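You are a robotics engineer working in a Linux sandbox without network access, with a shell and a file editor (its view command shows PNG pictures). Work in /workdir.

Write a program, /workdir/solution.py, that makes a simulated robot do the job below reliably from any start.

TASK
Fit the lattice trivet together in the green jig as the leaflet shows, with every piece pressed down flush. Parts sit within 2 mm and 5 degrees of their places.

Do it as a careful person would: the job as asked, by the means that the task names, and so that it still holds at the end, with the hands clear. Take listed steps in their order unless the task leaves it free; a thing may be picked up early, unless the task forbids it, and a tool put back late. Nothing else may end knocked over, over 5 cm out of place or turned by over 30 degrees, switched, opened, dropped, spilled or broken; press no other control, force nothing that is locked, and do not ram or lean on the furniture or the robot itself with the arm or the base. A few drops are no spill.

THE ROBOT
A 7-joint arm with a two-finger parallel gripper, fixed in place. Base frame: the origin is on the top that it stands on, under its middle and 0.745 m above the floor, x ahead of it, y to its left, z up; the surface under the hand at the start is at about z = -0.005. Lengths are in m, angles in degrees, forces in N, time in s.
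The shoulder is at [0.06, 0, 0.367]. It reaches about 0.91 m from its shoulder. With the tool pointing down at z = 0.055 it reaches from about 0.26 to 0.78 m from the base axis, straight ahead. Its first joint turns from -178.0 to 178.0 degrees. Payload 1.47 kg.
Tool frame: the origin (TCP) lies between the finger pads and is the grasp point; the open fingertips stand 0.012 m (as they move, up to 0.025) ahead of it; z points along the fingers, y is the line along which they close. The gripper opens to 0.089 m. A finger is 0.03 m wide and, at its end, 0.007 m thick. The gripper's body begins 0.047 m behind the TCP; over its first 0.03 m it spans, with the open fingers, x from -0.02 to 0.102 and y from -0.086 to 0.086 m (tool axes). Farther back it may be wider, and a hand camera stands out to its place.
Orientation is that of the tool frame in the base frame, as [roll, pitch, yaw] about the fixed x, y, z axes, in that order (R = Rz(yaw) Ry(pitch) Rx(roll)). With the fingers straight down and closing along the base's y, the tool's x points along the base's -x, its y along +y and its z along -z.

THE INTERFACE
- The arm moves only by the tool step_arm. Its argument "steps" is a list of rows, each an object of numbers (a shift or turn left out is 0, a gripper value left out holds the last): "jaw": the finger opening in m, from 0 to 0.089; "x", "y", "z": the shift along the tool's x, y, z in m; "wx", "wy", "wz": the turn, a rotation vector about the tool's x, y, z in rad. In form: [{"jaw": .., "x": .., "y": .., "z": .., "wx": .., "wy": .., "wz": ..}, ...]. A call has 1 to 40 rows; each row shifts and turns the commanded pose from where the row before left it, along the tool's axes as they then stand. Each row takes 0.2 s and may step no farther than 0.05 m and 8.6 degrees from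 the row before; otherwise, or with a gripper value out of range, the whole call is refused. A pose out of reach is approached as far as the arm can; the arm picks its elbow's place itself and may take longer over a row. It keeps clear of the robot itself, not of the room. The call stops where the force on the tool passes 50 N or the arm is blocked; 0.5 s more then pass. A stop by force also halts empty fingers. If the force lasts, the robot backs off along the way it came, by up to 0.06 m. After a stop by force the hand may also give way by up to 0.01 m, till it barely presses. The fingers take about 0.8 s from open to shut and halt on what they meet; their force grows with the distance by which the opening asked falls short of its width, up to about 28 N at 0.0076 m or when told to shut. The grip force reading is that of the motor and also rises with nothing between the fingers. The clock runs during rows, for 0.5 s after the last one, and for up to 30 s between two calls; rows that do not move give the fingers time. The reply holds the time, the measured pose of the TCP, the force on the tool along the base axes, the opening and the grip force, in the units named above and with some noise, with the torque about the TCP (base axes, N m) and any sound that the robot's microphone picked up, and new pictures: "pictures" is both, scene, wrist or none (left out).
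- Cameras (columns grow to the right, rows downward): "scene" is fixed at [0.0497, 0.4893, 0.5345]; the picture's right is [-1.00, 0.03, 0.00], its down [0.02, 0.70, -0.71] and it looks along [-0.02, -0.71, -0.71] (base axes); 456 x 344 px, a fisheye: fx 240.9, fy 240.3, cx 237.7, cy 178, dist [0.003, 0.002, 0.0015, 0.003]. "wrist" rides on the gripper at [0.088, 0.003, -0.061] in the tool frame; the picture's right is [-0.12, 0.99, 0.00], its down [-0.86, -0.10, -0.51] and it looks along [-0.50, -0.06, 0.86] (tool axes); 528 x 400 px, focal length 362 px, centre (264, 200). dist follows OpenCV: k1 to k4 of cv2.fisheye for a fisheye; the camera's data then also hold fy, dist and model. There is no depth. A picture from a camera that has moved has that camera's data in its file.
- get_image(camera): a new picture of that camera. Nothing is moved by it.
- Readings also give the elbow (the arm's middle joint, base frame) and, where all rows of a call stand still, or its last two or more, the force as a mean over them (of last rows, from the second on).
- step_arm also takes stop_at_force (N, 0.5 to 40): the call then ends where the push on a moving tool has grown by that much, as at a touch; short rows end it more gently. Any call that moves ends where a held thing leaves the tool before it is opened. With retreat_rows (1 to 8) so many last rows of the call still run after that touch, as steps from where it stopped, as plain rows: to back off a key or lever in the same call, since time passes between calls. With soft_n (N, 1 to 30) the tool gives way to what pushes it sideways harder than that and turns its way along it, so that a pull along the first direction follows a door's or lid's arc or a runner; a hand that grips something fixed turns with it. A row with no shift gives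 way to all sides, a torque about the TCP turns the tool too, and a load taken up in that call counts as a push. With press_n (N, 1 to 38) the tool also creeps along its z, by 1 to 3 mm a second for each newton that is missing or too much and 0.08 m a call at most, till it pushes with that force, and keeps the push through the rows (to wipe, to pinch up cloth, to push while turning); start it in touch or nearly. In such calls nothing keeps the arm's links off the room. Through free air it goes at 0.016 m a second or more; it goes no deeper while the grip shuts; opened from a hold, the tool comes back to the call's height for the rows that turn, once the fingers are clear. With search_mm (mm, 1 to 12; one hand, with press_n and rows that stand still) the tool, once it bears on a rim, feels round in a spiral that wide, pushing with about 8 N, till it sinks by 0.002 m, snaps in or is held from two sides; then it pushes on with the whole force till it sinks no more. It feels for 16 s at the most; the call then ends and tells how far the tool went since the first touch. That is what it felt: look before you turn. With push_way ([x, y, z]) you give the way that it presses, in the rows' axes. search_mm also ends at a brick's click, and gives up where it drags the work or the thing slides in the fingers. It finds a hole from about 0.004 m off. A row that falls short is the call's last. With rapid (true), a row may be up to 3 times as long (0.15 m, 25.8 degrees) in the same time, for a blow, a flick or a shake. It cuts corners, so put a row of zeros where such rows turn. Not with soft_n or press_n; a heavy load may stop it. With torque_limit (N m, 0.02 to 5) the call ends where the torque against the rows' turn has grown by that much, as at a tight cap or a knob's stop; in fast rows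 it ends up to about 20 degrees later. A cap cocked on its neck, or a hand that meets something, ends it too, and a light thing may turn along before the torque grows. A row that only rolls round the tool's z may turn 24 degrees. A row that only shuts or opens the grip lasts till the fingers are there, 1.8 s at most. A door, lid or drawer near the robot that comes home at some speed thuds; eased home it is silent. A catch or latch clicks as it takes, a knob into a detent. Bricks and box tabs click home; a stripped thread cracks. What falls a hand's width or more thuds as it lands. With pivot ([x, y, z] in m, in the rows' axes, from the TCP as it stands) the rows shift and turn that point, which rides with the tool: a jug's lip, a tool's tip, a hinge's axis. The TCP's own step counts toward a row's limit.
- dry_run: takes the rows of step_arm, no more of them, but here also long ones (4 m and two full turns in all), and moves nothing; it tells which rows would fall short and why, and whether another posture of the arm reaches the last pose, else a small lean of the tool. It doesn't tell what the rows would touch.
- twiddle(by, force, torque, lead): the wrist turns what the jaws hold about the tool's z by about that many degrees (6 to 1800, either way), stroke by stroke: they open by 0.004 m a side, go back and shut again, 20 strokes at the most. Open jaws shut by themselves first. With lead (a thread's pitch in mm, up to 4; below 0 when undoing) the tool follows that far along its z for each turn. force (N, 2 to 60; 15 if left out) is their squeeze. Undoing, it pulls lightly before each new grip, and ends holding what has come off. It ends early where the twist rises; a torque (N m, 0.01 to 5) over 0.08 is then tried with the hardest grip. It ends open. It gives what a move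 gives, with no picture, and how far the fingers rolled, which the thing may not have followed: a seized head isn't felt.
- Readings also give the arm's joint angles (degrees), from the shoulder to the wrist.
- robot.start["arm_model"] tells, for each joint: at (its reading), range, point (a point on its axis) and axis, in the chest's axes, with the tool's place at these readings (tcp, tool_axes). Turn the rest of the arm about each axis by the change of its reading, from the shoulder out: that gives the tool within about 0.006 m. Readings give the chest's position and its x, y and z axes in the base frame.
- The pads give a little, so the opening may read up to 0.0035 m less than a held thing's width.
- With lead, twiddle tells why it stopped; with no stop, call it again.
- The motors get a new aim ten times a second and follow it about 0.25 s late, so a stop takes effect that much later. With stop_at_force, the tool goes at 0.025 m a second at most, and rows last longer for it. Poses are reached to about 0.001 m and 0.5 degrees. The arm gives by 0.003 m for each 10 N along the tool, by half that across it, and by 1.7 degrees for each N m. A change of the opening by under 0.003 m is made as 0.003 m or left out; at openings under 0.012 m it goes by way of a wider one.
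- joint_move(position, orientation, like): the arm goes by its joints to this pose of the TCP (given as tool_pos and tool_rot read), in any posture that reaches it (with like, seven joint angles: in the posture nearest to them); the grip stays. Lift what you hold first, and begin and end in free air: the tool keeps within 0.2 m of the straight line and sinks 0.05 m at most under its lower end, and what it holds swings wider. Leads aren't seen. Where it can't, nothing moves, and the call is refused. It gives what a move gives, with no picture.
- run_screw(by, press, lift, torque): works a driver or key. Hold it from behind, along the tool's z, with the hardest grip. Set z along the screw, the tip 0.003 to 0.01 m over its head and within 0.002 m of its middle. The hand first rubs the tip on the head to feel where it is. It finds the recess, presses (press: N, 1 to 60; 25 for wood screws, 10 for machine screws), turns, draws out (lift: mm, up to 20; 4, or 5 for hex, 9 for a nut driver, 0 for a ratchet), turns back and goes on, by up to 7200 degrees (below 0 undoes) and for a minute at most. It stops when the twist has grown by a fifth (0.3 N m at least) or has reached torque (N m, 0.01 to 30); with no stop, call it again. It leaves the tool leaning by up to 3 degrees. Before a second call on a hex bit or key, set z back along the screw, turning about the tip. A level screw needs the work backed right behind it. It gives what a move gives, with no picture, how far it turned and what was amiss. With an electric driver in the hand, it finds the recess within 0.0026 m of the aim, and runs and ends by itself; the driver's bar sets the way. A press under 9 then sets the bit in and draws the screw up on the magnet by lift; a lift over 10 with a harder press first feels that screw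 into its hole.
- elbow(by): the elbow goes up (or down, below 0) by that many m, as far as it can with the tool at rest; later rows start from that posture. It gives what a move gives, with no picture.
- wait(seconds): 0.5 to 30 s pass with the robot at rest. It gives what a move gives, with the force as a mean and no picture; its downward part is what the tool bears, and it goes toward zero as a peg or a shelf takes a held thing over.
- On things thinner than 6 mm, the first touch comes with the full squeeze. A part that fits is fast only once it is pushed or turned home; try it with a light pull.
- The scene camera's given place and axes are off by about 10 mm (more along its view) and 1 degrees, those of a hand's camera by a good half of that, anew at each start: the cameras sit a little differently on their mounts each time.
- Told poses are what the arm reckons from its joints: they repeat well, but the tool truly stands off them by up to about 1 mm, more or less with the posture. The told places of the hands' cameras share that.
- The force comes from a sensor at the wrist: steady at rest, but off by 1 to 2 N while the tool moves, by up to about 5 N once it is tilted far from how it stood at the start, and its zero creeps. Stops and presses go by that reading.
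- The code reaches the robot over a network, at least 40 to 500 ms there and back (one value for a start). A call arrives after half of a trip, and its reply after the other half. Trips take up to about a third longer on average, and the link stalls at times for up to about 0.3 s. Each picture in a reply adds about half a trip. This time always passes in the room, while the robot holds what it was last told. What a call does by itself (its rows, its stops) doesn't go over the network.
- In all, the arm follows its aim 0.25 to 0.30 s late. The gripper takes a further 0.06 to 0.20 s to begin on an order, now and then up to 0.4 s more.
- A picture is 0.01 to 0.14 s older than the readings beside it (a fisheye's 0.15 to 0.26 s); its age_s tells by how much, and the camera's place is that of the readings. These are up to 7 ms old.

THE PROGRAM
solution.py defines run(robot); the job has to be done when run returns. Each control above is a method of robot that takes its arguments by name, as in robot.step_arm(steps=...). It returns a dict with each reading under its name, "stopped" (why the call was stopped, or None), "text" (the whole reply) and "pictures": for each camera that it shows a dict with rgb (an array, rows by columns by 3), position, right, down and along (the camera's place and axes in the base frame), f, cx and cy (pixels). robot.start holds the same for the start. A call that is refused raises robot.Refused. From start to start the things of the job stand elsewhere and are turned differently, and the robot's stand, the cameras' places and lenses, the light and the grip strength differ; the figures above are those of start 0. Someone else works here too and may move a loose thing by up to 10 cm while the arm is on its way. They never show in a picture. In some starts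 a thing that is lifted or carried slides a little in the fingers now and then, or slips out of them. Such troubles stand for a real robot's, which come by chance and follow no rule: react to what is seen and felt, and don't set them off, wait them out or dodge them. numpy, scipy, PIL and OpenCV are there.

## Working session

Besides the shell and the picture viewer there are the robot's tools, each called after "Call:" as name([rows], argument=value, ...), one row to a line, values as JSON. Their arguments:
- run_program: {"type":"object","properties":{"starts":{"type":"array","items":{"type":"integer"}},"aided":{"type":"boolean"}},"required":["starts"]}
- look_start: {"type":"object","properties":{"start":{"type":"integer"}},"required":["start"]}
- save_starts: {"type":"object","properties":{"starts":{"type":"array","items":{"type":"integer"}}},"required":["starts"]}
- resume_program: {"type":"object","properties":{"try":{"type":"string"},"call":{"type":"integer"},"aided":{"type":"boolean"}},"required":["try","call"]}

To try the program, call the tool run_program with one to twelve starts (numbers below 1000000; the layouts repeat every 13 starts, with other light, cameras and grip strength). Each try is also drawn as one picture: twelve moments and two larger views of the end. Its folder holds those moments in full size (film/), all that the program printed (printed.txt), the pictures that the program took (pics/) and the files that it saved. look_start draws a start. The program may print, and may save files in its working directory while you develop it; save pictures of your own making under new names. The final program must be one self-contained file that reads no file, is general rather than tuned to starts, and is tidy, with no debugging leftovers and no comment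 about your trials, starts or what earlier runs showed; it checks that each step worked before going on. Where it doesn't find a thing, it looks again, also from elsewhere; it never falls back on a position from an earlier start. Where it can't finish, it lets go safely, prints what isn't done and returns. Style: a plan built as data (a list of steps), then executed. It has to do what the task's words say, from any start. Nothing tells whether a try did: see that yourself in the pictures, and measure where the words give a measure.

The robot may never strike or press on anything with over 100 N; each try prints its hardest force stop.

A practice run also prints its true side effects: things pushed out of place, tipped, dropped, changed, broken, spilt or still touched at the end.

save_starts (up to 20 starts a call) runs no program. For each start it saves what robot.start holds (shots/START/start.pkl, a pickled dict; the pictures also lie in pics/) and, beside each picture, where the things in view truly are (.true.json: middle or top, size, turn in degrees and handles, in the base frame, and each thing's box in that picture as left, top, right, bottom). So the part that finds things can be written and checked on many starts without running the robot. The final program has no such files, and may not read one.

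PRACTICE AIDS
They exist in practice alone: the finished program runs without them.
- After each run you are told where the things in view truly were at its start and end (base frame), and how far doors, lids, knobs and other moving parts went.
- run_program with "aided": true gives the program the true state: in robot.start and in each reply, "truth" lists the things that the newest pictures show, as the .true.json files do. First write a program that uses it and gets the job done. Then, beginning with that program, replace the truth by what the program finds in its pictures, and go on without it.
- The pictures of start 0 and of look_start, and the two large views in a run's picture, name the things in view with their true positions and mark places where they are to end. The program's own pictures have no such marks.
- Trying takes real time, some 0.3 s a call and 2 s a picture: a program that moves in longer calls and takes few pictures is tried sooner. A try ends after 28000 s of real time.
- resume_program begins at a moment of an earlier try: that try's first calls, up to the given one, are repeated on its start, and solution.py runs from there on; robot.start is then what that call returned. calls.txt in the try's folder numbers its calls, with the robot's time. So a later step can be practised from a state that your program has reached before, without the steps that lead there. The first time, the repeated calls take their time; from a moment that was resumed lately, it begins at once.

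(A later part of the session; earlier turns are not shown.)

```bash
cd /workdir && ls dev dev/old && cat dev/mk.sh dev/mkd.sh && cat dev/p1_geometry.py && cat dev/p3_arm.py
```

```text
dev:
base.py
coarse.py
ed.py
f1.py
geo.py
harness.py
lay.py
lib.py
mk.sh
mkd.sh
mont.py
old
p1_geometry.py
p2_vision.py
p3_arm.py
p4_job.py
r1.py
show.py
st.py
st2.py
t1.py
t2.py
t3.py
t4.py
t5.py
t6.py
t7.py
x1.py
x2.py
x3.py
x4.py
x5.py

dev/old:
p1_geometry.py
p2_vision.py
p3_arm.py
v19
cd /workdir; cat dev/p1_geometry.py dev/p2_vision.py dev/p3_arm.py dev/p4_job.py $@ > solution.py; python3 -c "import ast;ast.parse(open('solution.py').read())"
cd /workdir; sed "s/^#CONF/SEED=0;LAST=10;DROPS=();$1/" dev/harness.py > /tmp/h.py; sh dev/mk.sh /tmp/h.py
from dataclasses import dataclass
from itertools import product

import cv2
import numpy as np
from numpy.linalg import inv, norm
from scipy.ndimage import gaussian_filter1d
from scipy.optimize import least_squares
from scipy.spatial.transform import Rotation

MM = 0.001

# The kit at size 1; its true size is measured on the jig.
PITCH = 52 * MM                          # between neighbouring strips
THICK, HEIGHT = 6 * MM, 18 * MM          # section of every piece
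LENGTH = {"short": 140 * MM, "long": 176 * MM, "diagonal": 64.6 * MM}
SLOT = 3.4 * MM                          # half the width of a slot in the jig
NOTCH = 4.2 * MM                         # half the mouth of a notch
BEVEL = 0.8 * MM                         # round the top of a diagonal
INNER = (88.4 * MM, 70.4 * MM)           # half sizes of the jig's pale frame ...
OUTER = (98.4 * MM, 80.4 * MM)
PLATE = (114 * MM, 96 * MM)              # ... and of its green plate
PLATE_TOP = 12 * MM                      # over the table
SHOULDER = 4.5 * MM                      # foot of the blocks' chamfer, over the plate
HOLDER_FLOOR = 10 * MM                   # floor of a holder's slot, over the table

# The robot.
SHOULDER_AT = np.array([0.06, 0.0, 0.367])
WRIST = (76 * MM, 247 * MM)              # the wrist centre, beside and behind the TCP ...
SPAN = 0.64                              # ... and how far it may be from the shoulder
GIVE = 0.55 * MM                         # how far the tool lags its aim for each newton
TIP = 24.5 * MM                          # nearly shut fingertips, ahead of the TCP
FINGER = 15 * MM                         # half the width of a finger
WIDE_OPEN = 88 * MM
DOWN = np.diag([1.0, -1.0, -1.0, 1.0])   # fingers down, hand camera toward +x


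# ---------------------------------------------------------------- geometry

def frame(x=0.0, y=0.0, z=0.0, roll=0.0, pitch=0.0, yaw=0.0):
    """A 4 x 4 pose from a place and angles in degrees."""
    pose = np.eye(4)
    pose[:3, :3] = Rotation.from_euler("xyz", [roll, pitch, yaw], degrees=True).as_matrix()
    pose[:3, 3] = x, y, z
    return pose


def angles(pose):
    return Rotation.from_matrix(pose[:3, :3]).as_euler("xyz", degrees=True)


def apply(pose, points):
    return np.asarray(points) @ pose[:3, :3].T + pose[:3, 3]


def scaled(size):
    return np.diag([size, size, size, 1.0])


def wrap(angle, period=360.0):
    return (angle + period / 2) % period - period / 2


def heading(pose):
    return np.degrees(np.arctan2(pose[1, 0], pose[0, 0]))


def bearing(pose):
    """The direction from the arm's first axis to a pose."""
    x, y, _ = pose[:3, 3] - SHOULDER_AT
    return np.degrees(np.arctan2(y, x))


def radius(pose):
    return norm((pose[:3, 3] - SHOULDER_AT)[:2])


def apart(a, b):
    return norm(a[:2, 3] - b[:2, 3])


def outward(pose):
    """The pose, or its half turn, whose x points away from the robot."""
    return pose if abs(wrap(heading(pose) - bearing(pose))) <= 90 else pose @ frame(yaw=180)


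def in_reach(tool):
    x, y, z = apply(inv(tool), SHOULDER_AT)
    return np.hypot(np.hypot(x, y) - WRIST[0], z + WRIST[1]) < SPAN


def hidden(eye, points, boxes):
    """Which points one of the boxes, each (pose, half sizes), hides from the eye."""
    result = np.zeros(len(points), bool)
    for pose, half in boxes:
        start = apply(inv(pose), eye)
        ray = apply(inv(pose), points) - start + 1e-12
        a, b = (-np.array(half) - start) / ray, (np.array(half) - start) / ray
        enter, leave = np.minimum(a, b).max(1), np.maximum(a, b).min(1)
        result |= (enter < leave) & (enter < 1) & (leave > 0)
    return result


# ---------------------------------------------------------------- the arm

class Setback(Exception):
    """A step didn't work; the message tells what was seen or felt."""


class Arm:
    """Moves the tool between poses of the base frame and keeps the newest readings."""

    def __init__(self, robot):
        self.robot = robot
        self.read(robot.start)
        self.mount = inv(self.pose) @ told_pose(robot.start["pictures"]["wrist"])
        self.mount_error = np.eye(4)

    def read(self, reply, aim=None):
        """Takes in a reply; `aim` is the commanded pose where a push keeps the tool off it."""
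        self.pose = frame(*reply["tool_pos"], *reply["tool_rot"])
        self.aim = self.pose if aim is None or reply["stopped"] else aim
        self.force = np.array(reply["ft_force"], float)
        self.width = reply["width"]
        self.joints = reply["joint angles"]
        self.stopped = reply["stopped"]

    def view(self):
        """A picture, taken once the tool stands still."""
        for _ in range(8):
            before = self.pose
            self.read(self.robot.step_arm(steps=[{}]))
            if norm(apply(self.pose - before, 0.2 * np.eye(3)), axis=1).max() < 0.8 * MM:
                break
        picture = self.robot.get_image(camera="wrist")["pictures"]["wrist"]
        return View(picture, self.width, self.mount, self.mount_error)

    def jaws(self, opening):
        self.read(self.robot.step_arm(steps=[{"jaw": float(opening)}]), self.aim)

    def rows(self, goals, stride):
        """Rows for step_arm that lead through the goals on straight lines."""
        rows, pose = [], self.aim
        for goal in goals:
            way = goal[:3, 3] - pose[:3, 3]
            turn = Rotation.from_matrix(pose[:3, :3].T @ goal[:3, :3]).as_rotvec()
            count = int(max(norm(way) / stride, norm(turn) / min(0.14, 6 * stride))) + 1
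            for done in range(count):
                axes = pose[:3, :3] @ Rotation.from_rotvec(turn * done / count).as_matrix()
                numbers = np.r_[axes.T @ way, turn] / count
                rows.append(dict(zip(("x", "y", "z", "wx", "wy", "wz"), numbers.tolist())))
            pose = goal
        return rows

    def move(self, *goals, stride=40 * MM, jaw=None, **options):
        """Goes through the goals and comes to rest; True unless the arm was stopped."""
        rows = self.rows(goals, stride) + [{}] * 3
        if jaw is not None:
            rows[0]["jaw"] = float(jaw)
        for first in range(0, len(rows), 40):
            self.read(self.robot.step_arm(steps=rows[first:first + 40], **options))
            if self.stopped:
                return False
        return True

    def go(self, *goals, **options):
        """A move that has to arrive."""
        if not self.move(*goals, **options):
            raise Setback(f"the arm stopped: {self.stopped}")
        if norm((self.pose - goals[-1])[:3, 3]) > 8 * MM:
            raise Setback("the arm fell short of its goal")

    def travel(self, goal, **options):
        """Goes up, across and down to the goal, keeping the camera off the robot's side."""
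        low, high = sorted((self.pose[2, 3], goal[2, 3]))
        level = min(high, low + 50 * MM)
        way = [frame(z=max(0.0, level - pose[2, 3])) @ pose for pose in (self.pose, goal)]
        swing = [wrap(heading(pose) - bearing(pose)) for pose in way]
        if abs(swing[0] - swing[1]) > 100:
            middle = frame(*(way[0] + way[1])[:3, 3] / 2)
            way.insert(1, middle @ frame(yaw=bearing(middle) + np.mean(swing)) @ DOWN)
        self.go(*way, goal, **options)

    def look(self, target, distance, swing=0, lean=10, roll=0):
        """A view of the target from a distance; the tool leans more where it has to."""
        for lean in range(lean, 70, 5):
            tool = frame(yaw=bearing(target) + swing, roll=roll) @ frame(pitch=-lean) @ DOWN
            camera = tool @ self.mount @ self.mount_error
            tool[:3, 3] = target[:3, 3] - apply(camera, [0, -0.1 * distance, distance])
            if in_reach(tool):
                break
        self.travel(tool, jaw=WIDE_OPEN)
        return self.view()

    def unwind(self):
        """Rises, and brings the last joint to mid-range and the elbow up."""
        self.move(frame(z=max(0.0, 0.33 - self.pose[2, 3])) @ self.pose)
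        self.read(self.robot.step_arm(steps=[{"wz": float(np.radians(-self.joints[6]) / 10)}] * 10))
        self.read(self.robot.elbow(by=0.2))

    def press(self, force):
        """Creeps along the fingers till they push with `force`, giving way sideways."""
        self.read(self.robot.step_arm(steps=[{}] * 8, press_n=force, soft_n=2))

    def lower(self, goal, force, home=np.inf):
        """Sinks toward the goal and past it till it pushes with `force`: the height then left.

        The aim gives way to sideways forces. Higher than `home` it taps a few times more,
        so that a chamfer can lead it in."""
        free, give, taps = self.force, np.zeros(3), 0
        height = self.aim[2, 3] - goal[2, 3]
        while True:
            push, left = self.force - free, self.pose[2, 3] - goal[2, 3]
            taps += push[2] > force
            if left < -4 * MM or taps > 3 or push[2] > force and left < home:
                return left
            if push[2] > 1.5 or taps:
                give += np.clip(0.2 * push, -1, 1) * MM
            height += 1.5 * MM if push[2] > force else -1.5 * MM
            aim = frame(give[0], give[1], height) @ goal
            self.read(self.robot.step_arm(steps=self.rows([aim], 5 * MM)), aim)
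            if self.stopped or self.pose[2, 3] - aim[2, 3] > 30 * MM:
                raise Setback(f"the arm didn't sink: {self.stopped}")
```

```bash
cd /workdir && cat dev/p2_vision.py
```

```text
# ---------------------------------------------------------------- pictures

def told_pose(picture):
    pose = np.eye(4)
    pose[:3] = np.transpose([picture[key] for key in ("right", "down", "along", "position")])
    return pose


class View:
    """A picture of the hand camera, with the camera's and the tool's pose."""

    def __init__(self, picture, width, mount, mount_error):
        self.rgb = picture["rgb"].astype(np.float32)
        self.focal = picture["f"]
        self.middle = np.array([picture["cx"], picture["cy"]]) - 0.5
        self.told = told_pose(picture)
        self.camera = self.told @ mount_error
        self.tool = self.told @ inv(mount)
        self.fingers = [(self.tool @ frame(y=side * (width / 2 + 11 * MM), z=TIP - 38 * MM),
                         (FINGER + 2 * MM, 12.5 * MM, 40 * MM)) for side in (-1, 1)]

    def pixels(self, seen):
        """The pixels of points given in the camera's frame."""
        return self.middle + self.focal * seen[..., :2] / np.maximum(seen[..., 2:], 1e-4)

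    def project(self, points):
        return self.pixels(apply(inv(self.camera), points))

    def shows(self, pixels, border=4):
        return ((pixels > border) & (pixels < 2 * self.middle - border)).all(-1)

    def colours(self, pixels):
        """The colours at a two-dimensional array of pixels."""
        return cv2.remap(self.rgb, pixels.astype(np.float32), None, cv2.INTER_LINEAR,
                         borderMode=cv2.BORDER_REPLICATE)


class Plan:
    """A view redrawn as a map of a level plane round `centre`, in log colours."""

    def __init__(self, view, centre, half, cell):
        steps = np.arange(-half, half, cell)
        x, y = np.meshgrid(steps, steps)
        self.cell = cell
        self.points = np.stack([x, y, 0 * x], -1) + centre[:3, 3]
        pixels = view.project(self.points)
        behind = hidden(view.camera[:3, 3], self.points.reshape(-1, 3), view.fingers)
        self.valid = view.shows(pixels, 0) & ~behind.reshape(x.shape)
        self.log = np.log(cv2.GaussianBlur(view.colours(pixels), (0, 0), 0.7) + 8)

    def stencil(self, half, yaw):
        """The distances along and across a turned template, for each of its cells."""
        steps = np.arange(-int(half / self.cell), int(half / self.cell) + 1) * self.cell
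        u, v = np.meshgrid(steps, steps)
        c, s = np.cos(np.radians(yaw)), np.sin(np.radians(yaw))
        return abs(u * c + v * s), abs(v * c - u * s)

    def ridges(self, image, width):
        """How far things narrower than `width` rise over their surroundings."""
        disc = cv2.getStructuringElement(cv2.MORPH_ELLIPSE, (int(width / self.cell) | 1,) * 2)
        return cv2.morphologyEx(image, cv2.MORPH_TOPHAT, disc)


def spot_jig(view):
    """The best match for the green plate with its pale frame: (score, pose, size)."""
    plan = Plan(view, frame(*view.camera[:2, 3], PLATE_TOP), 0.56, 4 * MM)
    green = plan.log[..., 1] - plan.log[..., 0]
    green[~plan.valid] = np.median(green[plan.valid])
    best = (-1.0, None, None)
    for size, yaw in product((0.88, 0.94, 1.0, 1.06, 1.12), range(0, 180, 5)):
        x, y = plan.stencil(0.17 * size, yaw)
        field_, ring, plate, window = [(x < a * size) & (y < b * size) for a, b in (
            (PITCH + SLOT,) * 2, OUTER, PLATE, np.add(PLATE, 12 * MM))]
        window = window.astype(np.float32) / window.sum()
        pattern = field_ | plate & ~ring
        share = (pattern * window).sum()
        spread = cv2.filter2D(green ** 2, -1, window) - cv2.filter2D(green, -1, window) ** 2
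        score = cv2.filter2D(green, -1, (pattern - share) * window)
        score /= np.sqrt((spread + 1e-3) * share * (1 - share))
        at = np.unravel_index(score.argmax(), score.shape)
        if score[at] > best[0]:
            best = (score[at], frame(*plan.points[at], yaw=yaw) @ frame(z=-SHOULDER), size)
    return best


# Weights of the log colours in which a piece stands out: strips are dark red, diagonals pale.
DARK_RED, PALE = np.float32([7.0, -9.4, 1.4]), np.float32([0.0, 2.0, 0.0])
STANDS_OUT = {"short": DARK_RED, "long": DARK_RED, "diagonal": PALE}


def spot_pieces(view, kind, size, around, half):
    """Rough poses of bars like a `kind` of piece whose tops are level with `around`."""
    sunk = 0 if kind == "diagonal" else HEIGHT / 3
    plan = Plan(view, frame(z=-sunk) @ around, half, 1.5 * MM)
    bars = np.clip(plan.ridges(plan.log @ STANDS_OUT[kind], 28 * MM) - 0.4, 0, 1)
    bars = cv2.GaussianBlur(bars * plan.valid, (0, 0), 0.8)
    end = LENGTH[kind] * size / 2
    yaws, scores = np.arange(0, 180, 2), []
    for yaw in yaws:
        x, y = plan.stencil(end + 22 * MM, yaw)
        body, line = x < end, np.exp(-(y / (3.5 * MM)) ** 2)
        tips = line * (abs(x - end) < 14 * MM)
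        parts = ((body * line, 0.6), (body * tips, 0.6), (~body * tips, -0.6),
                 (body & (abs(y - 16 * MM) < 3 * MM), -1.0))
        scores.append(cv2.filter2D(bars, -1, sum(w * part / part.sum() for part, w in parts)))
    turn, score = np.argmax(scores, 0), np.max(scores, 0)
    found = []
    while len(found) < 10 and score.max() > 0.62:
        at = np.unravel_index(score.argmax(), score.shape)
        pose = frame(*plan.points[at], yaw=yaws[turn[at]]) @ frame(z=sunk)
        found.append((score[at], pose))
        local = abs(apply(inv(pose), plan.points))
        score[(local[..., 0] < end) & (local[..., 1] < 15 * MM)] = 0
    return found


def notched_side(view, kind, size, face):
    """Toward which side, +1 or -1 in y, the notches of a strip open that lies flat near `face`."""
    length, width = round(LENGTH[kind] / MM), round(HEIGHT / MM)
    x, y = np.meshgrid(np.arange(length + 30) - length / 2 - 14.5, np.arange(width + 16) - width / 2 - 7.5)
    points = apply(face @ scaled(size * MM), np.stack([x, y, 0 * x], -1))
    red = np.log(view.colours(view.project(points)) + 8) @ DARK_RED
    x, y = x[4:-4, 11:-11], y[4:-4, 11:-11]
    body = (abs(x) < length / 2) & (abs(y) < width / 2)
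    notches = abs(wrap(x * MM, PITCH)) < THICK / 2
    scores = {side: cv2.matchTemplate(red, np.float32(body & ~(notches & (side * y > 0))),
                                      cv2.TM_CCOEFF_NORMED).max() for side in (-1, 1)}
    side = max(scores, key=scores.get)
    return side if scores[side] > 0.6 else None


def arrivals(before, after, colour, level):
    """A map of the pixels of `after` where something of a colour has come to since `before`."""
    rows, columns = np.indices(after.rgb.shape[:2])
    rays = np.dstack([(np.dstack([columns, rows]) - after.middle) / after.focal, 0 * rows + 1])
    rays, eye = rays @ after.camera[:3, :3].T, after.camera[:3, 3]
    pixels = before.project(eye + rays * (level - eye[2]) / rays[..., 2:])
    old, new = [np.log(cv2.GaussianBlur(rgb, (0, 0), 1.0) + 8) for rgb in (before.colours(pixels), after.rgb)]
    change = np.clip(100 * (new - old) + 128, 0, 255).astype(np.uint8)
    change = norm(change - cv2.medianBlur(change, 61).astype(np.float32), axis=2) / 100
    shade = (new - colour).mean(2)
    tint = norm(new - colour - shade[..., None], axis=2)
    alike = np.exp(-(tint / 0.2) ** 2 - (shade / 0.9) ** 4)
    found = np.float32(np.clip(change / 0.04 - 1, 0, 1) * alike * before.shows(pixels, 0))
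    return cv2.morphologyEx(found, cv2.MORPH_OPEN, np.ones((3, 3)))


def spot_stray(pairs, colour, length, table):
    """The middle and axis of a piece that lies somewhere new in pairs of views (before, after)."""
    steps, heights = np.arange(-0.3, 0.3, 2 * MM), np.arange(0, 46 * MM, 2 * MM)
    points = np.stack(np.meshgrid(steps, steps, heights), -1) + table[:3, 3]
    room = np.zeros(points.shape[:3])
    for before, after in pairs:
        found = cv2.GaussianBlur(arrivals(before, after, colour, table[2, 3] + HEIGHT), (0, 0), 3.5)
        pixels = np.float32(after.project(points)).reshape(len(steps), -1, 2)
        room += cv2.remap(found, pixels, None, cv2.INTER_LINEAR).reshape(room.shape) / len(pairs)
    best = room.max(2)
    count, labels = cv2.connectedComponents(np.uint8(best > max(0.15, 0.6 * best.max())))
    if count < 2:
        return None
    blob = labels == 1 + np.bincount(labels.ravel(), best.ravel())[1:].argmax()
    ridge, weights = points[blob, room.argmax(2)[blob]], best[blob] ** 4
    middle = np.average(ridge, 0, weights)
    way = np.linalg.eigh(np.cov(ridge[:, :2].T, aweights=weights))[1][:, 1]
    along = (ridge - middle)[:, :2] @ way
    if np.ptp(along) < 0.4 * length:
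        return None
    slope = np.polyfit(along, ridge[:, 2], 1, w=np.sqrt(weights))[0]
    return outward(frame(*middle, 0, -np.degrees(np.arctan(slope)), np.degrees(np.arctan2(way[1], way[0]))))


# ---------------------------------------------------------------- fitting outlines to edges

def outline(edges, z, spacing):
    """Points and outward normals along edges (from, to), mirrored into all four quadrants.

    The solid lies to the left of each edge."""
    points, normals = [], []
    for (a, b), flip in product(np.array(edges, float), product((1, -1), repeat=2)):
        count = max(2, round(norm(b - a) / spacing))
        way = (b - a) / norm(b - a)
        for share in np.arange(1, count + 1) / (count + 1):
            points.append([*(a + share * (b - a)) * flip, z])
            normals.append([way[1] * flip[0], -way[0] * flip[1], 0.0])
    return np.array(points), np.array(normals)


def jig_outline():
    """Where the jig's pale wood borders on its green plate."""
    edges, near, far = [], PITCH - SLOT, PITCH + SLOT
    for order in (1, -1):
        (a, b), (c, d) = INNER[::order], OUTER[::order]
        side = [((c, 0), (c, d)), ((far, near), (far, SLOT)), ((far, b), (far, far)),
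                ((far, SLOT), (a, SLOT)), ((a, near), (far, near)), ((a, far), (a, near))]
        edges += [(p[::order], q[::order])[::order] for p, q in side]
    return outline(edges, SHOULDER, 3.5 * MM)


def piece_outline(kind, notched):
    """The rim of a piece's top face; a piece's frame lies in the middle of that face."""
    end, side = LENGTH[kind] / 2, THICK / 2
    if kind == "diagonal":
        tip = [((end - a, a), (end - b, b)) for a, b in ((0, side / 2), (side / 2, side))]
        return outline(tip + [((end - side, side), (0, side))], -BEVEL, 2 * MM)
    spans = [(NOTCH, PITCH - NOTCH), (PITCH + NOTCH, end)] if notched else [(0, end)]
    edges = []
    for a, b in spans:
        edges += [((b, -side / 3), (b, side)), ((b, side), (a, side))]
        edges += [((a, side), (a, -side / 3))] if a else []
    return outline(edges, 0, 3 * MM)


OUTLINE = {"jig": jig_outline(),
           **{kind: piece_outline(kind, kind == "short") for kind in LENGTH},
           **{"held " + kind: piece_outline(kind, False) for kind in LENGTH}}


@dataclass
class Marks:
    """The edge found in a picture near each visible point of an outline."""
    points: np.ndarray
    outward: np.ndarray
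    pixels: np.ndarray
    across: np.ndarray
    found: np.ndarray

    def errors(self, view, seen):
        """The distance in pixels from each point, posed in the camera's frame, to its edge."""
        miss = ((view.pixels(apply(seen, self.points)) - self.pixels) * self.across).sum(1)
        return np.where(self.found, miss, 9.0)


def find_edges(view, kind, seen, reach, boxes):
    """Looks for an outline's edges up to `reach` from where the pose `seen` puts them."""
    points, outward = OUTLINE[kind]
    if kind.startswith("held"):
        # In free air the silhouette is clearest: the foot of every face that shows.
        shown = ((inv(seen)[:3, 3] - points) * outward).sum(1, keepdims=True) > 0
        points = np.where(shown, points * [1, 1, -1] - [0, 0, HEIGHT], points)
    at = view.pixels(apply(seen, points))
    keep = view.shows(at) & ~hidden(view.camera[:3, 3], apply(view.camera @ seen, points),
                                    view.fingers + list(boxes))
    if kind == "jig":
        # Only where the foot of the chamfer is itself the border to the green.
        ray = points - inv(seen)[:3, 3]
        slope = (ray * outward).sum(1) / -ray[:, 2]
        keep &= (slope < 0.9) & (slope > (-0.08 if reach < 2 * MM else -1.0))
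    points, outward, at = points[keep], outward[keep], at[keep]
    if not keep.any():
        return Marks(points, outward, at, at, keep[keep])
    along = view.pixels(apply(seen, points + MM * np.cross(outward, [0, 0, 1]))) - at
    along /= norm(along, axis=1, keepdims=True)
    across = along[:, ::-1] * [1, -1]
    span = ((view.pixels(apply(seen, points + reach * outward)) - at) * across).sum(1, keepdims=True)
    across, span = across * np.sign(span), np.clip(abs(span), 1.5, 40)
    steps = np.arange(-span.max() - 4, span.max() + 4, 0.5)
    line = at[:, None] + steps[:, None] * across[:, None]
    profile = np.mean([view.colours(line + k * along[:, None]) for k in (-1, 0, 1)], 0)
    rise = gaussian_filter1d(profile, 1.4, axis=1, order=1)
    level = gaussian_filter1d(profile, 3, axis=1).mean(2) + 15
    strength = -rise[..., 0] if kind == "jig" else norm(rise, axis=2)
    peaks = (strength >= np.roll(strength, 1, 1)) & (strength > np.roll(strength, -1, 1))
    peaks = strength * (peaks & (abs(steps) < span) & (strength > 0.035 * level))
    # The innermost clear edge is the top's; side faces and shadows lie beyond it.
    clear = {"short": 0.25, "long": 0.25, "diagonal": 0.6}.get(kind, 1.0)
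    best = (peaks >= clear * peaks.max(1, keepdims=True)).argmax(1)
    a, b, c = [strength[np.arange(len(at)), best + k] for k in (-1, 0, 1)]
    shift = steps[best] + 0.25 * (a - c) / np.minimum(a - 2 * b + c, -1e-6)
    return Marks(points, outward, at + shift[:, None] * across, across, peaks.any(1))


@dataclass
class Fit:
    values: np.ndarray      # the fitted numbers
    doubt: np.ndarray       # their standard deviations
    support: float          # the share of the visible outline that lies on edges
    ends: float             # the same for the edges that run across the thing's length
    count: int              # how many points of the outline were visible


def fit_outlines(sights, poses, spread, reaches, boxes=()):
    """Fits numbers, expected within `spread` of zero, so that outlines lie on edges.

    `sights` lists (view, kind), and poses(numbers) gives the pose of each in its camera's frame."""
    spread = np.array(spread, float)
    x = np.zeros(len(spread))
    for reach in reaches:
        marks = [find_edges(view, kind, seen, reach * MM, boxes)
                 for (view, kind), seen in zip(sights, poses(x * spread))]
        soft = max(0.35, 0.4 * reach)

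        def errors(x):
            return np.concatenate([m.errors(view, seen)
                                   for m, (view, _), seen in zip(marks, sights, poses(x * spread))])

        def cost(x):
            miss = errors(x) / soft
            return np.r_[np.sign(miss) * np.sqrt(np.log1p(miss ** 2)), x]

        result = least_squares(cost, x, max_nfev=12)
        x = result.x
    good = abs(errors(x)) < 1.0
    crosswise = np.concatenate([abs(m.outward[:, 0]) > 0.5 for m in marks])
    doubt = np.sqrt(np.diag(inv(result.jac.T @ result.jac))) * spread
    return Fit(x * spread, doubt, good.sum() / max(len(good), 1),
               good[crosswise].sum() / max(crosswise.sum(), 1), len(good))


def calibrate(views, jig, size, mount_error, height_doubt=10 * MM):
    """Refines the jig's pose and size and the error of the camera's told place, all together."""
    def unpack(v):
        return jig @ frame(*v[:3], yaw=v[3]), size + v[4], mount_error @ frame(*v[5:11])

    def poses(v):
        pose, grown, error = unpack(v)
        return [inv(view.told @ error @ frame(*slack)) @ pose @ scaled(grown)
                for view, slack in zip(views, v[11:].reshape(-1, 6))]

    spread = [10 * MM, 10 * MM, height_doubt, 3, 0.05] + [6 * MM] * 3 + [0.6] * 3
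    spread += ([0.25 * MM] * 3 + [0.04] * 3) * len(views)
    fit = fit_outlines([(view, "jig") for view in views], poses, spread, (16, 10, 6, 3, 1.9, 1))
    return (*unpack(fit.values), fit.support)
```

```bash
cd /workdir && cat dev/p4_job.py
```

```text
# ---------------------------------------------------------------- the plan

@dataclass(eq=False)
class Step:
    """One piece: where its top belongs in the jig at size 1, and where along it to press."""
    name: str
    kind: str
    seat: np.ndarray
    presses: tuple = (0.0,)


def make_plan():
    """The leaflet's order: short strips, long strips across them, then a diamond of diagonals."""
    plan = [Step(f"short strip {n}", "short", frame(k * PITCH, 0, HEIGHT, yaw=90))
            for n, k in enumerate((-1, 0, 1), 1)]
    plan += [Step(f"long strip {n}", "long", frame(0, k * PITCH, HEIGHT), (PITCH / 2, -PITCH / 2))
             for n, k in enumerate((0, -1, 1), 1)]
    plan += [Step(f"diagonal {n}", "diagonal", frame(a * PITCH / 2, b * PITCH / 2, HEIGHT, yaw=-45 * a * b))
             for n, (a, b) in enumerate(product((1, -1), (-1, 1)), 1)]
    return plan


@dataclass
class Handling:
    grips: tuple    # (place along the piece, most lean in degrees), the best first
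    depth: float    # of the fingertips under its top
    rim: float      # how far over its seat it meets the rim of its place
    home: float     # how far over its seat it is surely in
    push: float     # the force that feels it in
    hop: float      # how far it is lifted between two tries


HANDLING = {
    "short": Handling(((0.0, 20), (-PITCH / 2, 36)), 9.5 * MM, 6 * MM, 2.8 * MM, 4.5, 8 * MM),
    "long": Handling(((PITCH / 2, 16), (-PITCH / 2, 26), (-1.46 * PITCH, 36)), 10 * MM, HEIGHT, 6 * MM, 7, 4 * MM),
    "diagonal": Handling(((0.0, 24),), 8 * MM, HEIGHT, 9 * MM, 4.5, 8 * MM),
}
# Shifts along and across a piece, in mm, that are tried in turn while it lands on the rim.
FEELS = [(0, 0)] + sorted(product(np.arange(-2, 3) * 1.2, (-1, 0, 1)), key=lambda s: np.hypot(s[0], 1.8 * s[1]))
# The lean and roll of the tool for three views that together tell heights.
SURVEY = ((36, -22), (0, 0), (36, 22))
ATTEMPTS = 8


# ---------------------------------------------------------------- the job

class Job:
    def __init__(self, robot):
        self.arm = Arm(robot)
        self.jig, self.size = None, 1.0
        self.done = []
        self.last_seen, self.colour = {}, {}
        self.holder_drawn = False
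        self.before = None

    # Finding the jig.

    def find_jig(self):
        arm = self.arm
        ahead = bearing(arm.pose)
        arm.unwind()
        for turn in (0, -40, 40, 80, -80, -120, 120):
            now = bearing(arm.pose)
            ways = np.linspace(now, np.clip(ahead + turn, -160, 160), 6)[1:]
            arm.move(*[frame(SHOULDER_AT[0], yaw=way) @ frame(0.38, 0, 0.4, pitch=-45) @ DOWN for way in ways])
            score, jig, _ = spot_jig(arm.view())
            if score > 0.6 and self.measure_jig(jig):
                return
        raise Setback("the green jig wasn't found")

    def measure_jig(self, jig):
        """Measures the jig and the camera's mount from several sides; True if the views agree."""
        arm = self.arm
        views = [arm.look(jig, 0.45, lean=20)]
        score, jig, size = spot_jig(views[0])
        if score < 0.6:
            return False
        error = np.eye(4)
        for distance, swing, lean in ((0.27, -25, 15), (0.26, -80, 0), (0.17, 0, 0), (0.22, 90, 0)):
            jig, size, error, _ = calibrate(views, jig, size, error)
            views.append(arm.look(jig, distance, swing, lean))
        jig, size, error, support = calibrate(views, jig, size, error)
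        if support < 0.9:
            return False
        jig = frame(z=self.press_on(outward(jig), 8, 12 * MM)) @ jig
        jig, self.size, arm.mount_error, support = calibrate(views, jig, size, error, 0.02 * MM)
        self.jig = jig if apply(inv(jig), SHOULDER_AT)[1] > 0 else jig @ frame(yaw=180)
        return support > 0.9

    def seat(self, step):
        return outward(self.jig @ scaled(self.size) @ step.seat @ scaled(1 / self.size))

    def box(self, kind, pose):
        """The room that a piece takes, just short of its top."""
        half = np.array([LENGTH[kind] + 2 * MM, THICK + 2 * MM, HEIGHT - 3 * MM]) * self.size / 2
        return pose @ frame(z=-HEIGHT * self.size / 2), half

    # Finding pieces.

    def measure(self, view, kind, pose, spread, reaches=(3, 2, 1), boxes=()):
        """A piece's pose, refined within `spread` (x, y, z in mm, pitch, yaw), and the fit."""
        def moved(v):
            return pose @ frame(*v[:3] * MM, 0, *v[3:])

        fit = fit_outlines([(view, kind)], lambda v: [inv(view.camera) @ moved(v) @ scaled(self.size)],
                           spread, reaches, boxes)
        return moved(fit.values), fit

    def sightings(self, view, kind, around, half):
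        """Rough poses of pieces of a kind that stand in a holder."""
        level = self.jig[2, 3] + (HOLDER_FLOOR + HEIGHT - PLATE_TOP) * self.size
        around = frame(*around[:2, 3], level)
        found = spot_pieces(view, kind, self.size, around, half)
        rivals = spot_pieces(view, "long", self.size, around, half) if kind == "short" else []
        return [outward(pose) for score, pose in found if self.beside_jig(pose)
                and not any(other > score and apart(pose, at) < 30 * MM for other, at in rivals)]

    def beside_jig(self, pose):
        """Whether a place is neither on the jig nor behind it, where the leaflet's drawings are."""
        x, y, _ = apply(inv(self.jig), pose[:3, 3])
        return (abs(x) > PLATE[0] or y > PLATE[1]) and y > -0.2

    def upright(self, view, kind, pose):
        """The exact pose of an upright piece that a view shows near `pose`, if there is one."""
        pose, fit = self.measure(view, kind, pose, (3, 2, 0.3, 0, 2), (5, 3, 2, 1))
        if fit.count < 0.45 * len(OUTLINE[kind][0]) or fit.support < 0.7 or fit.ends < 0.45:
            return None
        spine = apply(pose, np.outer(np.linspace(-0.4, 0.4, 21), [LENGTH[kind], 0, 0]))
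        self.colour[kind] = np.log(np.median(view.colours(view.project(spine)[None])[0], 0) + 8)
        return pose

    def leads(self, kind):
        """Places worth a close look: where the kind was last seen, then what wider views show."""
        if kind in self.last_seen:
            yield self.last_seen[kind]
        for way in (20, 160, 90, -30, -150):
            place = self.jig @ frame(yaw=way) @ frame(x=0.22)
            yield from self.sightings(self.arm.look(place, 0.45, lean=20), kind, place, 0.36)[:3]

    def find(self, kind):
        """The loose pieces of a kind that stand together, the nearest to the robot first."""
        for place in self.leads(kind):
            view = self.arm.look(place, 0.26)
            pieces = [self.upright(view, kind, pose) for pose in self.sightings(view, kind, place, 0.22)]
            pieces = [pose for pose in pieces if pose is not None]
            if pieces:
                self.last_seen[kind] = frame(*np.mean(pieces, 0)[:3, 3])
                return sorted(pieces, key=radius)
        raise Setback("no such piece was found")

    # Handling a piece.

    def grip(self, piece, grips, depth):
        """The tool's pose, in a piece's frame, for the first of the grips that is in reach."""
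        for along, most in grips:
            for lean in range(0, most + 1, 2):
                tips = FINGER * np.sin(np.radians(lean)) - depth * self.size
                grip = frame(along * self.size, 0, tips, pitch=-lean) @ DOWN @ frame(z=-TIP)
                if in_reach(piece @ grip):
                    return grip
        raise Setback("the piece is out of reach")

    def holding(self, width=THICK):
        return abs(self.arm.width - width * self.size) < 3 * MM

    def grasp(self, kind, piece):
        """Shuts the fingers on an upright piece: its pose in the tool's frame."""
        arm = self.arm
        grip = self.grip(piece, HANDLING[kind].grips, HANDLING[kind].depth)
        arm.travel(frame(z=45 * MM) @ piece @ grip, jaw=28 * MM)
        piece, fit = self.measure(arm.view(), kind, piece, (3, 2, 0.3, 0, 2))
        if fit.support < 0.6 or fit.ends < 0.3:
            raise Setback("the piece isn't where it was seen")
        arm.go(frame(z=16 * MM) @ piece @ grip)
        arm.go(piece @ grip, stride=4 * MM, stop_at_force=6)
        arm.jaws(0)
        if not self.holding():
            raise Setback(f"the fingers shut to {arm.width / MM:.1f} mm")
        hold = inv(arm.pose) @ piece
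        return frame(hold[0, 3], 0, hold[2, 3], 180, angles(hold)[1], 0)

    def let_go(self):
        """Eases off, opens the fingers a little and lifts them clear."""
        arm = self.arm
        arm.move(arm.pose)
        arm.jaws(np.clip(arm.width + 5.5 * MM, 11 * MM, WIDE_OPEN))
        arm.move(frame(z=45 * MM) @ arm.pose, stride=10 * MM)

    def draw_holder(self, strips):
        """Draws the long strips' holder a little nearer, by its nearest strip."""
        self.grasp("long", strips[0])
        self.holder_drawn = True
        middle = self.last_seen["long"]
        turn = np.clip(wrap(bearing(middle) - heading(strips[0])) / 4, -16, 16)
        self.last_seen["long"] = frame(*self.jig[:3, 1] * 32 * MM) @ middle
        self.arm.move(self.last_seen["long"] @ frame(yaw=turn) @ inv(middle) @ self.arm.pose,
                      stride=3 * MM, stop_at_force=10)
        self.let_go()

    def take_new(self, kind):
        """Grasps the next piece in its holder, having noted how things look before it moves."""
        pieces = self.find(kind)
        easy = frame(-PITCH / 2, pitch=-16) @ DOWN @ frame(z=-TIP)
        if kind == "long" and not self.holder_drawn and not in_reach(pieces[-1] @ easy):
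            self.draw_holder(pieces)
            pieces = self.find(kind)
        bench = self.bench(0, 0)
        area = frame(*(0.45 * pieces[0] + 0.35 * self.jig + 0.2 * bench)[:2, 3], bench[2, 3])
        views = self.survey(area)
        hold = self.grasp(kind, pieces[0])
        self.before = area, views
        return hold

    def sight_seat(self, view, step, held):
        """The seat as the jig and the strips in it show it from just above."""
        seat = self.seat(step)
        things = [("jig", self.jig)] + [(s.kind, self.seat(s)) for s in self.done]
        boxes = [self.box(kind, pose) for kind, pose in things[1:] + [(step.kind, held)]]

        def moved(v):
            return seat @ frame(*v[:3] * MM, yaw=v[3])

        def poses(v):
            return [inv(view.camera) @ moved(v) @ inv(seat) @ pose @ scaled(self.size) for _, pose in things]

        fit = fit_outlines([(view, kind) for kind, _ in things], poses, (1, 1, 0.5, 0.3), (1.9, 1), boxes)
        return moved(fit.values)

    def insert(self, step, hold):
        """Carries the held piece over its seat and feels it in."""
        arm, how = self.arm, HANDLING[step.kind]
        over = frame(z=28 * MM) @ self.seat(step) @ inv(hold)
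        arm.go(frame(z=12 * MM) @ arm.pose, stride=4 * MM)
        arm.travel(over, stride=25 * MM)
        view = arm.view()
        if not self.holding():
            raise Setback("the piece slipped out of the fingers")
        held, _ = self.measure(view, "held " + step.kind, view.tool @ hold, (0, 0.3, 0, 0, 0.2), (2, 1))
        hold, seat = inv(view.tool) @ held, self.sight_seat(view, step, held)
        arm.go(frame(z=how.rim * self.size + 5 * MM) @ seat @ inv(hold), stride=8 * MM)

        def feel(along, across, home):
            goal = seat @ frame(along * MM, across * MM) @ inv(hold)
            arm.go(frame(z=arm.pose[2, 3] - goal[2, 3] - 1.2 * MM) @ goal)
            return arm.lower(goal, how.push, home)

        slid = 0.0
        for tries, shift in enumerate(FEELS):
            if feel(*shift, how.home + slid) < how.home + slid:
                return
            arm.go(frame(z=how.hop + MM) @ arm.pose, stride=4 * MM)
            if step.kind == "short" and not tries:
                # The slot is shallow, so a touch on its rim must tell how far the strip has slid.
                slid = max(0.0, feel(0, 10, np.inf) - how.rim * self.size)
                arm.go(frame(z=5 * MM) @ arm.pose)
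        self.set_down(hold, self.bench(30 * MM, HEIGHT))
        raise Setback("the piece didn't go into its place")

    def press_on(self, spot, force, room=7 * MM):
        """Presses a spot with the shut fingertips: how far over the spot they come to rest."""
        arm = self.arm
        goal = spot @ frame(z=TIP) @ DOWN
        if arm.width > 2 * MM:
            arm.jaws(0)
        arm.travel(frame(z=room) @ goal)
        arm.press(force)
        height = arm.pose[2, 3] - goal[2, 3]
        arm.move(frame(z=room + force * GIVE) @ arm.pose)
        return height

    def press_home(self, step):
        """Presses a piece down and makes sure by touch that it is flush."""
        for along in step.presses:
            spot = self.seat(step) @ frame(x=along * self.size)
            height = self.press_on(spot, 20)
            if height > MM:
                height = self.press_on(spot, 36)
            if not -2.5 * MM < height < 1.5 * MM:
                raise Setback(f"its top is {height / MM:+.1f} mm off flush")

    def seated(self, view, step):
        boxes = [self.box(s.kind, self.seat(s)) for s in self.done if s is not step]
        seat = self.seat(step)
        piece, fit = self.measure(view, step.kind, seat, (2, 1, 0.5, 0.5, 1), (2, 1), boxes)
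        return fit.support > (0.45 if step.kind == "diagonal" else 0.72) and apart(piece, seat) < 2.5 * MM

    # Getting back a piece that has fallen.

    def bench(self, gap, height):
        """A place over the bare table, before the side of the jig's plate that faces the robot."""
        return self.jig @ frame(0, (PLATE[1] + gap) * self.size, (height - PLATE_TOP) * self.size)

    def survey(self, area):
        return [self.arm.look(area, 0.5, 0, lean, roll) for lean, roll in SURVEY]

    def find_stray(self, kind):
        area, views = self.before
        return spot_stray(list(zip(views, self.survey(area))), self.colour[kind], LENGTH[kind] * self.size, area)

    def pinch(self, piece, places=(0.0,), opening=32 * MM):
        """Grips a piece on whatever face it lies, at the first place along it with room for the fingers."""
        arm = self.arm
        for along in places:
            spot = frame(*apply(piece, [along, 0, 0]), yaw=heading(piece))
            goal = spot @ self.grip(spot, ((0.0, 36),), 0)
            arm.travel(frame(z=self.jig[2, 3] + 36 * MM - spot[2, 3]) @ goal, jaw=opening)
            touched = not arm.move(frame(z=-4 * MM) @ goal, stride=2.5 * MM, stop_at_force=4)
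            if arm.pose[2, 3] - goal[2, 3] < MM + FINGER * abs(piece[2, 0]):
                if touched:
                    arm.move(frame(z=1.1 * MM) @ arm.pose)
                arm.jaws(0)
                if not self.holding() and not self.holding(HEIGHT):
                    raise Setback(f"the fingers shut to {arm.width / MM:.1f} mm")
                return inv(arm.pose) @ piece
        raise Setback("there is no room for the fingers beside it")

    def set_down(self, hold, place, lift=44 * MM):
        """Lifts the held piece, carries it over a place on the table and lets it go there."""
        arm = self.arm
        goal = place @ inv(hold)
        arm.go(frame(z=max(goal[2, 3] + lift - arm.pose[2, 3], lift / 2)) @ arm.pose, stride=4 * MM, stop_at_force=8)
        arm.travel(frame(z=10 * MM) @ goal, stride=20 * MM)
        arm.lower(goal, 2)
        self.let_go()

    def tip_up(self):
        """Pushes a flat piece against the plate's side and rolls it up on edge with the fingertips."""
        arm = self.arm
        behind = self.bench(58 * MM, 0)
        tips = frame(z=self.press_on(behind, 4) + 2 * MM + TIP) @ behind @ DOWN
        arm.go(tips)
        if arm.move(tips @ frame(y=40 * MM), stride=2 * MM, stop_at_force=4):
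            raise Setback("the piece wasn't felt against the plate")
        width, turns = HEIGHT * self.size, np.radians(np.arange(0, 86, 7))
        inward = width - (width - 1.2 * MM) * np.cos(turns) - (THICK - 2 * MM) * np.sin(turns)
        upward = (width - 2 * MM) * np.sin(turns) + 2 * MM * (np.cos(turns) - 1)
        arm.move(*[arm.pose @ frame(0, y, -z) for y, z in zip(inward, upward)], stride=1.5 * MM)
        arm.move(frame(z=30 * MM) @ arm.pose, stride=3 * MM)

    def take_stray(self, kind, stray):
        """Brings a fallen piece to the bare table, stands it up there and grasps it anew."""
        arm = self.arm
        places = np.array([0, -0.25, 0.25, -0.43, 0.43]) * LENGTH[kind]
        hold = self.pinch(stray, places)
        if self.holding(HEIGHT):
            flat = self.bench(30 * MM, THICK / 2)
            self.set_down(hold, flat)
            if kind != "diagonal":
                side = notched_side(arm.look(flat, 0.24, lean=20), kind, self.size, self.bench(30 * MM, THICK))
                if side is None:
                    raise Setback("the piece isn't seen where it was laid")
                # The edge toward the plate ends at the bottom. The wrist needs two grips for a half turn.
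                if (side > 0) != (kind == "short"):
                    turned = self.bench(72 * MM, THICK / 2) @ frame(yaw=30)
                    self.set_down(self.pinch(flat), turned @ frame(yaw=180))
                    self.set_down(self.pinch(turned), flat, 10 * MM)
            self.tip_up()
            hold = self.pinch(self.bench(THICK / 2, 14 * MM), opening=14 * MM) @ frame(z=-5 * MM)
        self.set_down(hold, self.bench(30 * MM, HEIGHT / 2))
        top = self.bench(30 * MM, HEIGHT)
        piece = self.upright(arm.look(top, 0.24), kind, top)
        if piece is None:
            raise Setback("the piece isn't seen standing on the table")
        return self.grasp(kind, piece)

    # A whole step.

    def fit_piece(self, step):
        stray = self.find_stray(step.kind) if self.before else None
        self.insert(step, self.take_new(step.kind) if stray is None else self.take_stray(step.kind, stray))
        self.let_go()
        if not self.seated(self.arm.view(), step):
            raise Setback("it isn't seen in its place")

    def carry_out(self, step):
        self.before = None
        for _ in range(ATTEMPTS):
            try:
                if not (self.before and self.seated(self.arm.look(self.seat(step), 0.2, lean=20), step)):
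                    self.fit_piece(step)
                self.press_home(step)
            except Setback as setback:
                print(f"{step.name}: {setback}")
                self.let_go()
            else:
                self.done.append(step)
                return
        raise Setback(f"{step.name} couldn't be fitted")


def run(robot):
    plan = make_plan()
    job = Job(robot)
    try:
        job.find_jig()
        for step in plan:
            job.carry_out(step)
        job.arm.look(job.jig, 0.26)
        print("The trivet is fitted together and pressed flush.")
    except (Setback, robot.Refused) as setback:
        job.let_go()
        print(f"Stopped: {setback}. Not done: {', '.join(s.name for s in plan if s not in job.done)}.")
```

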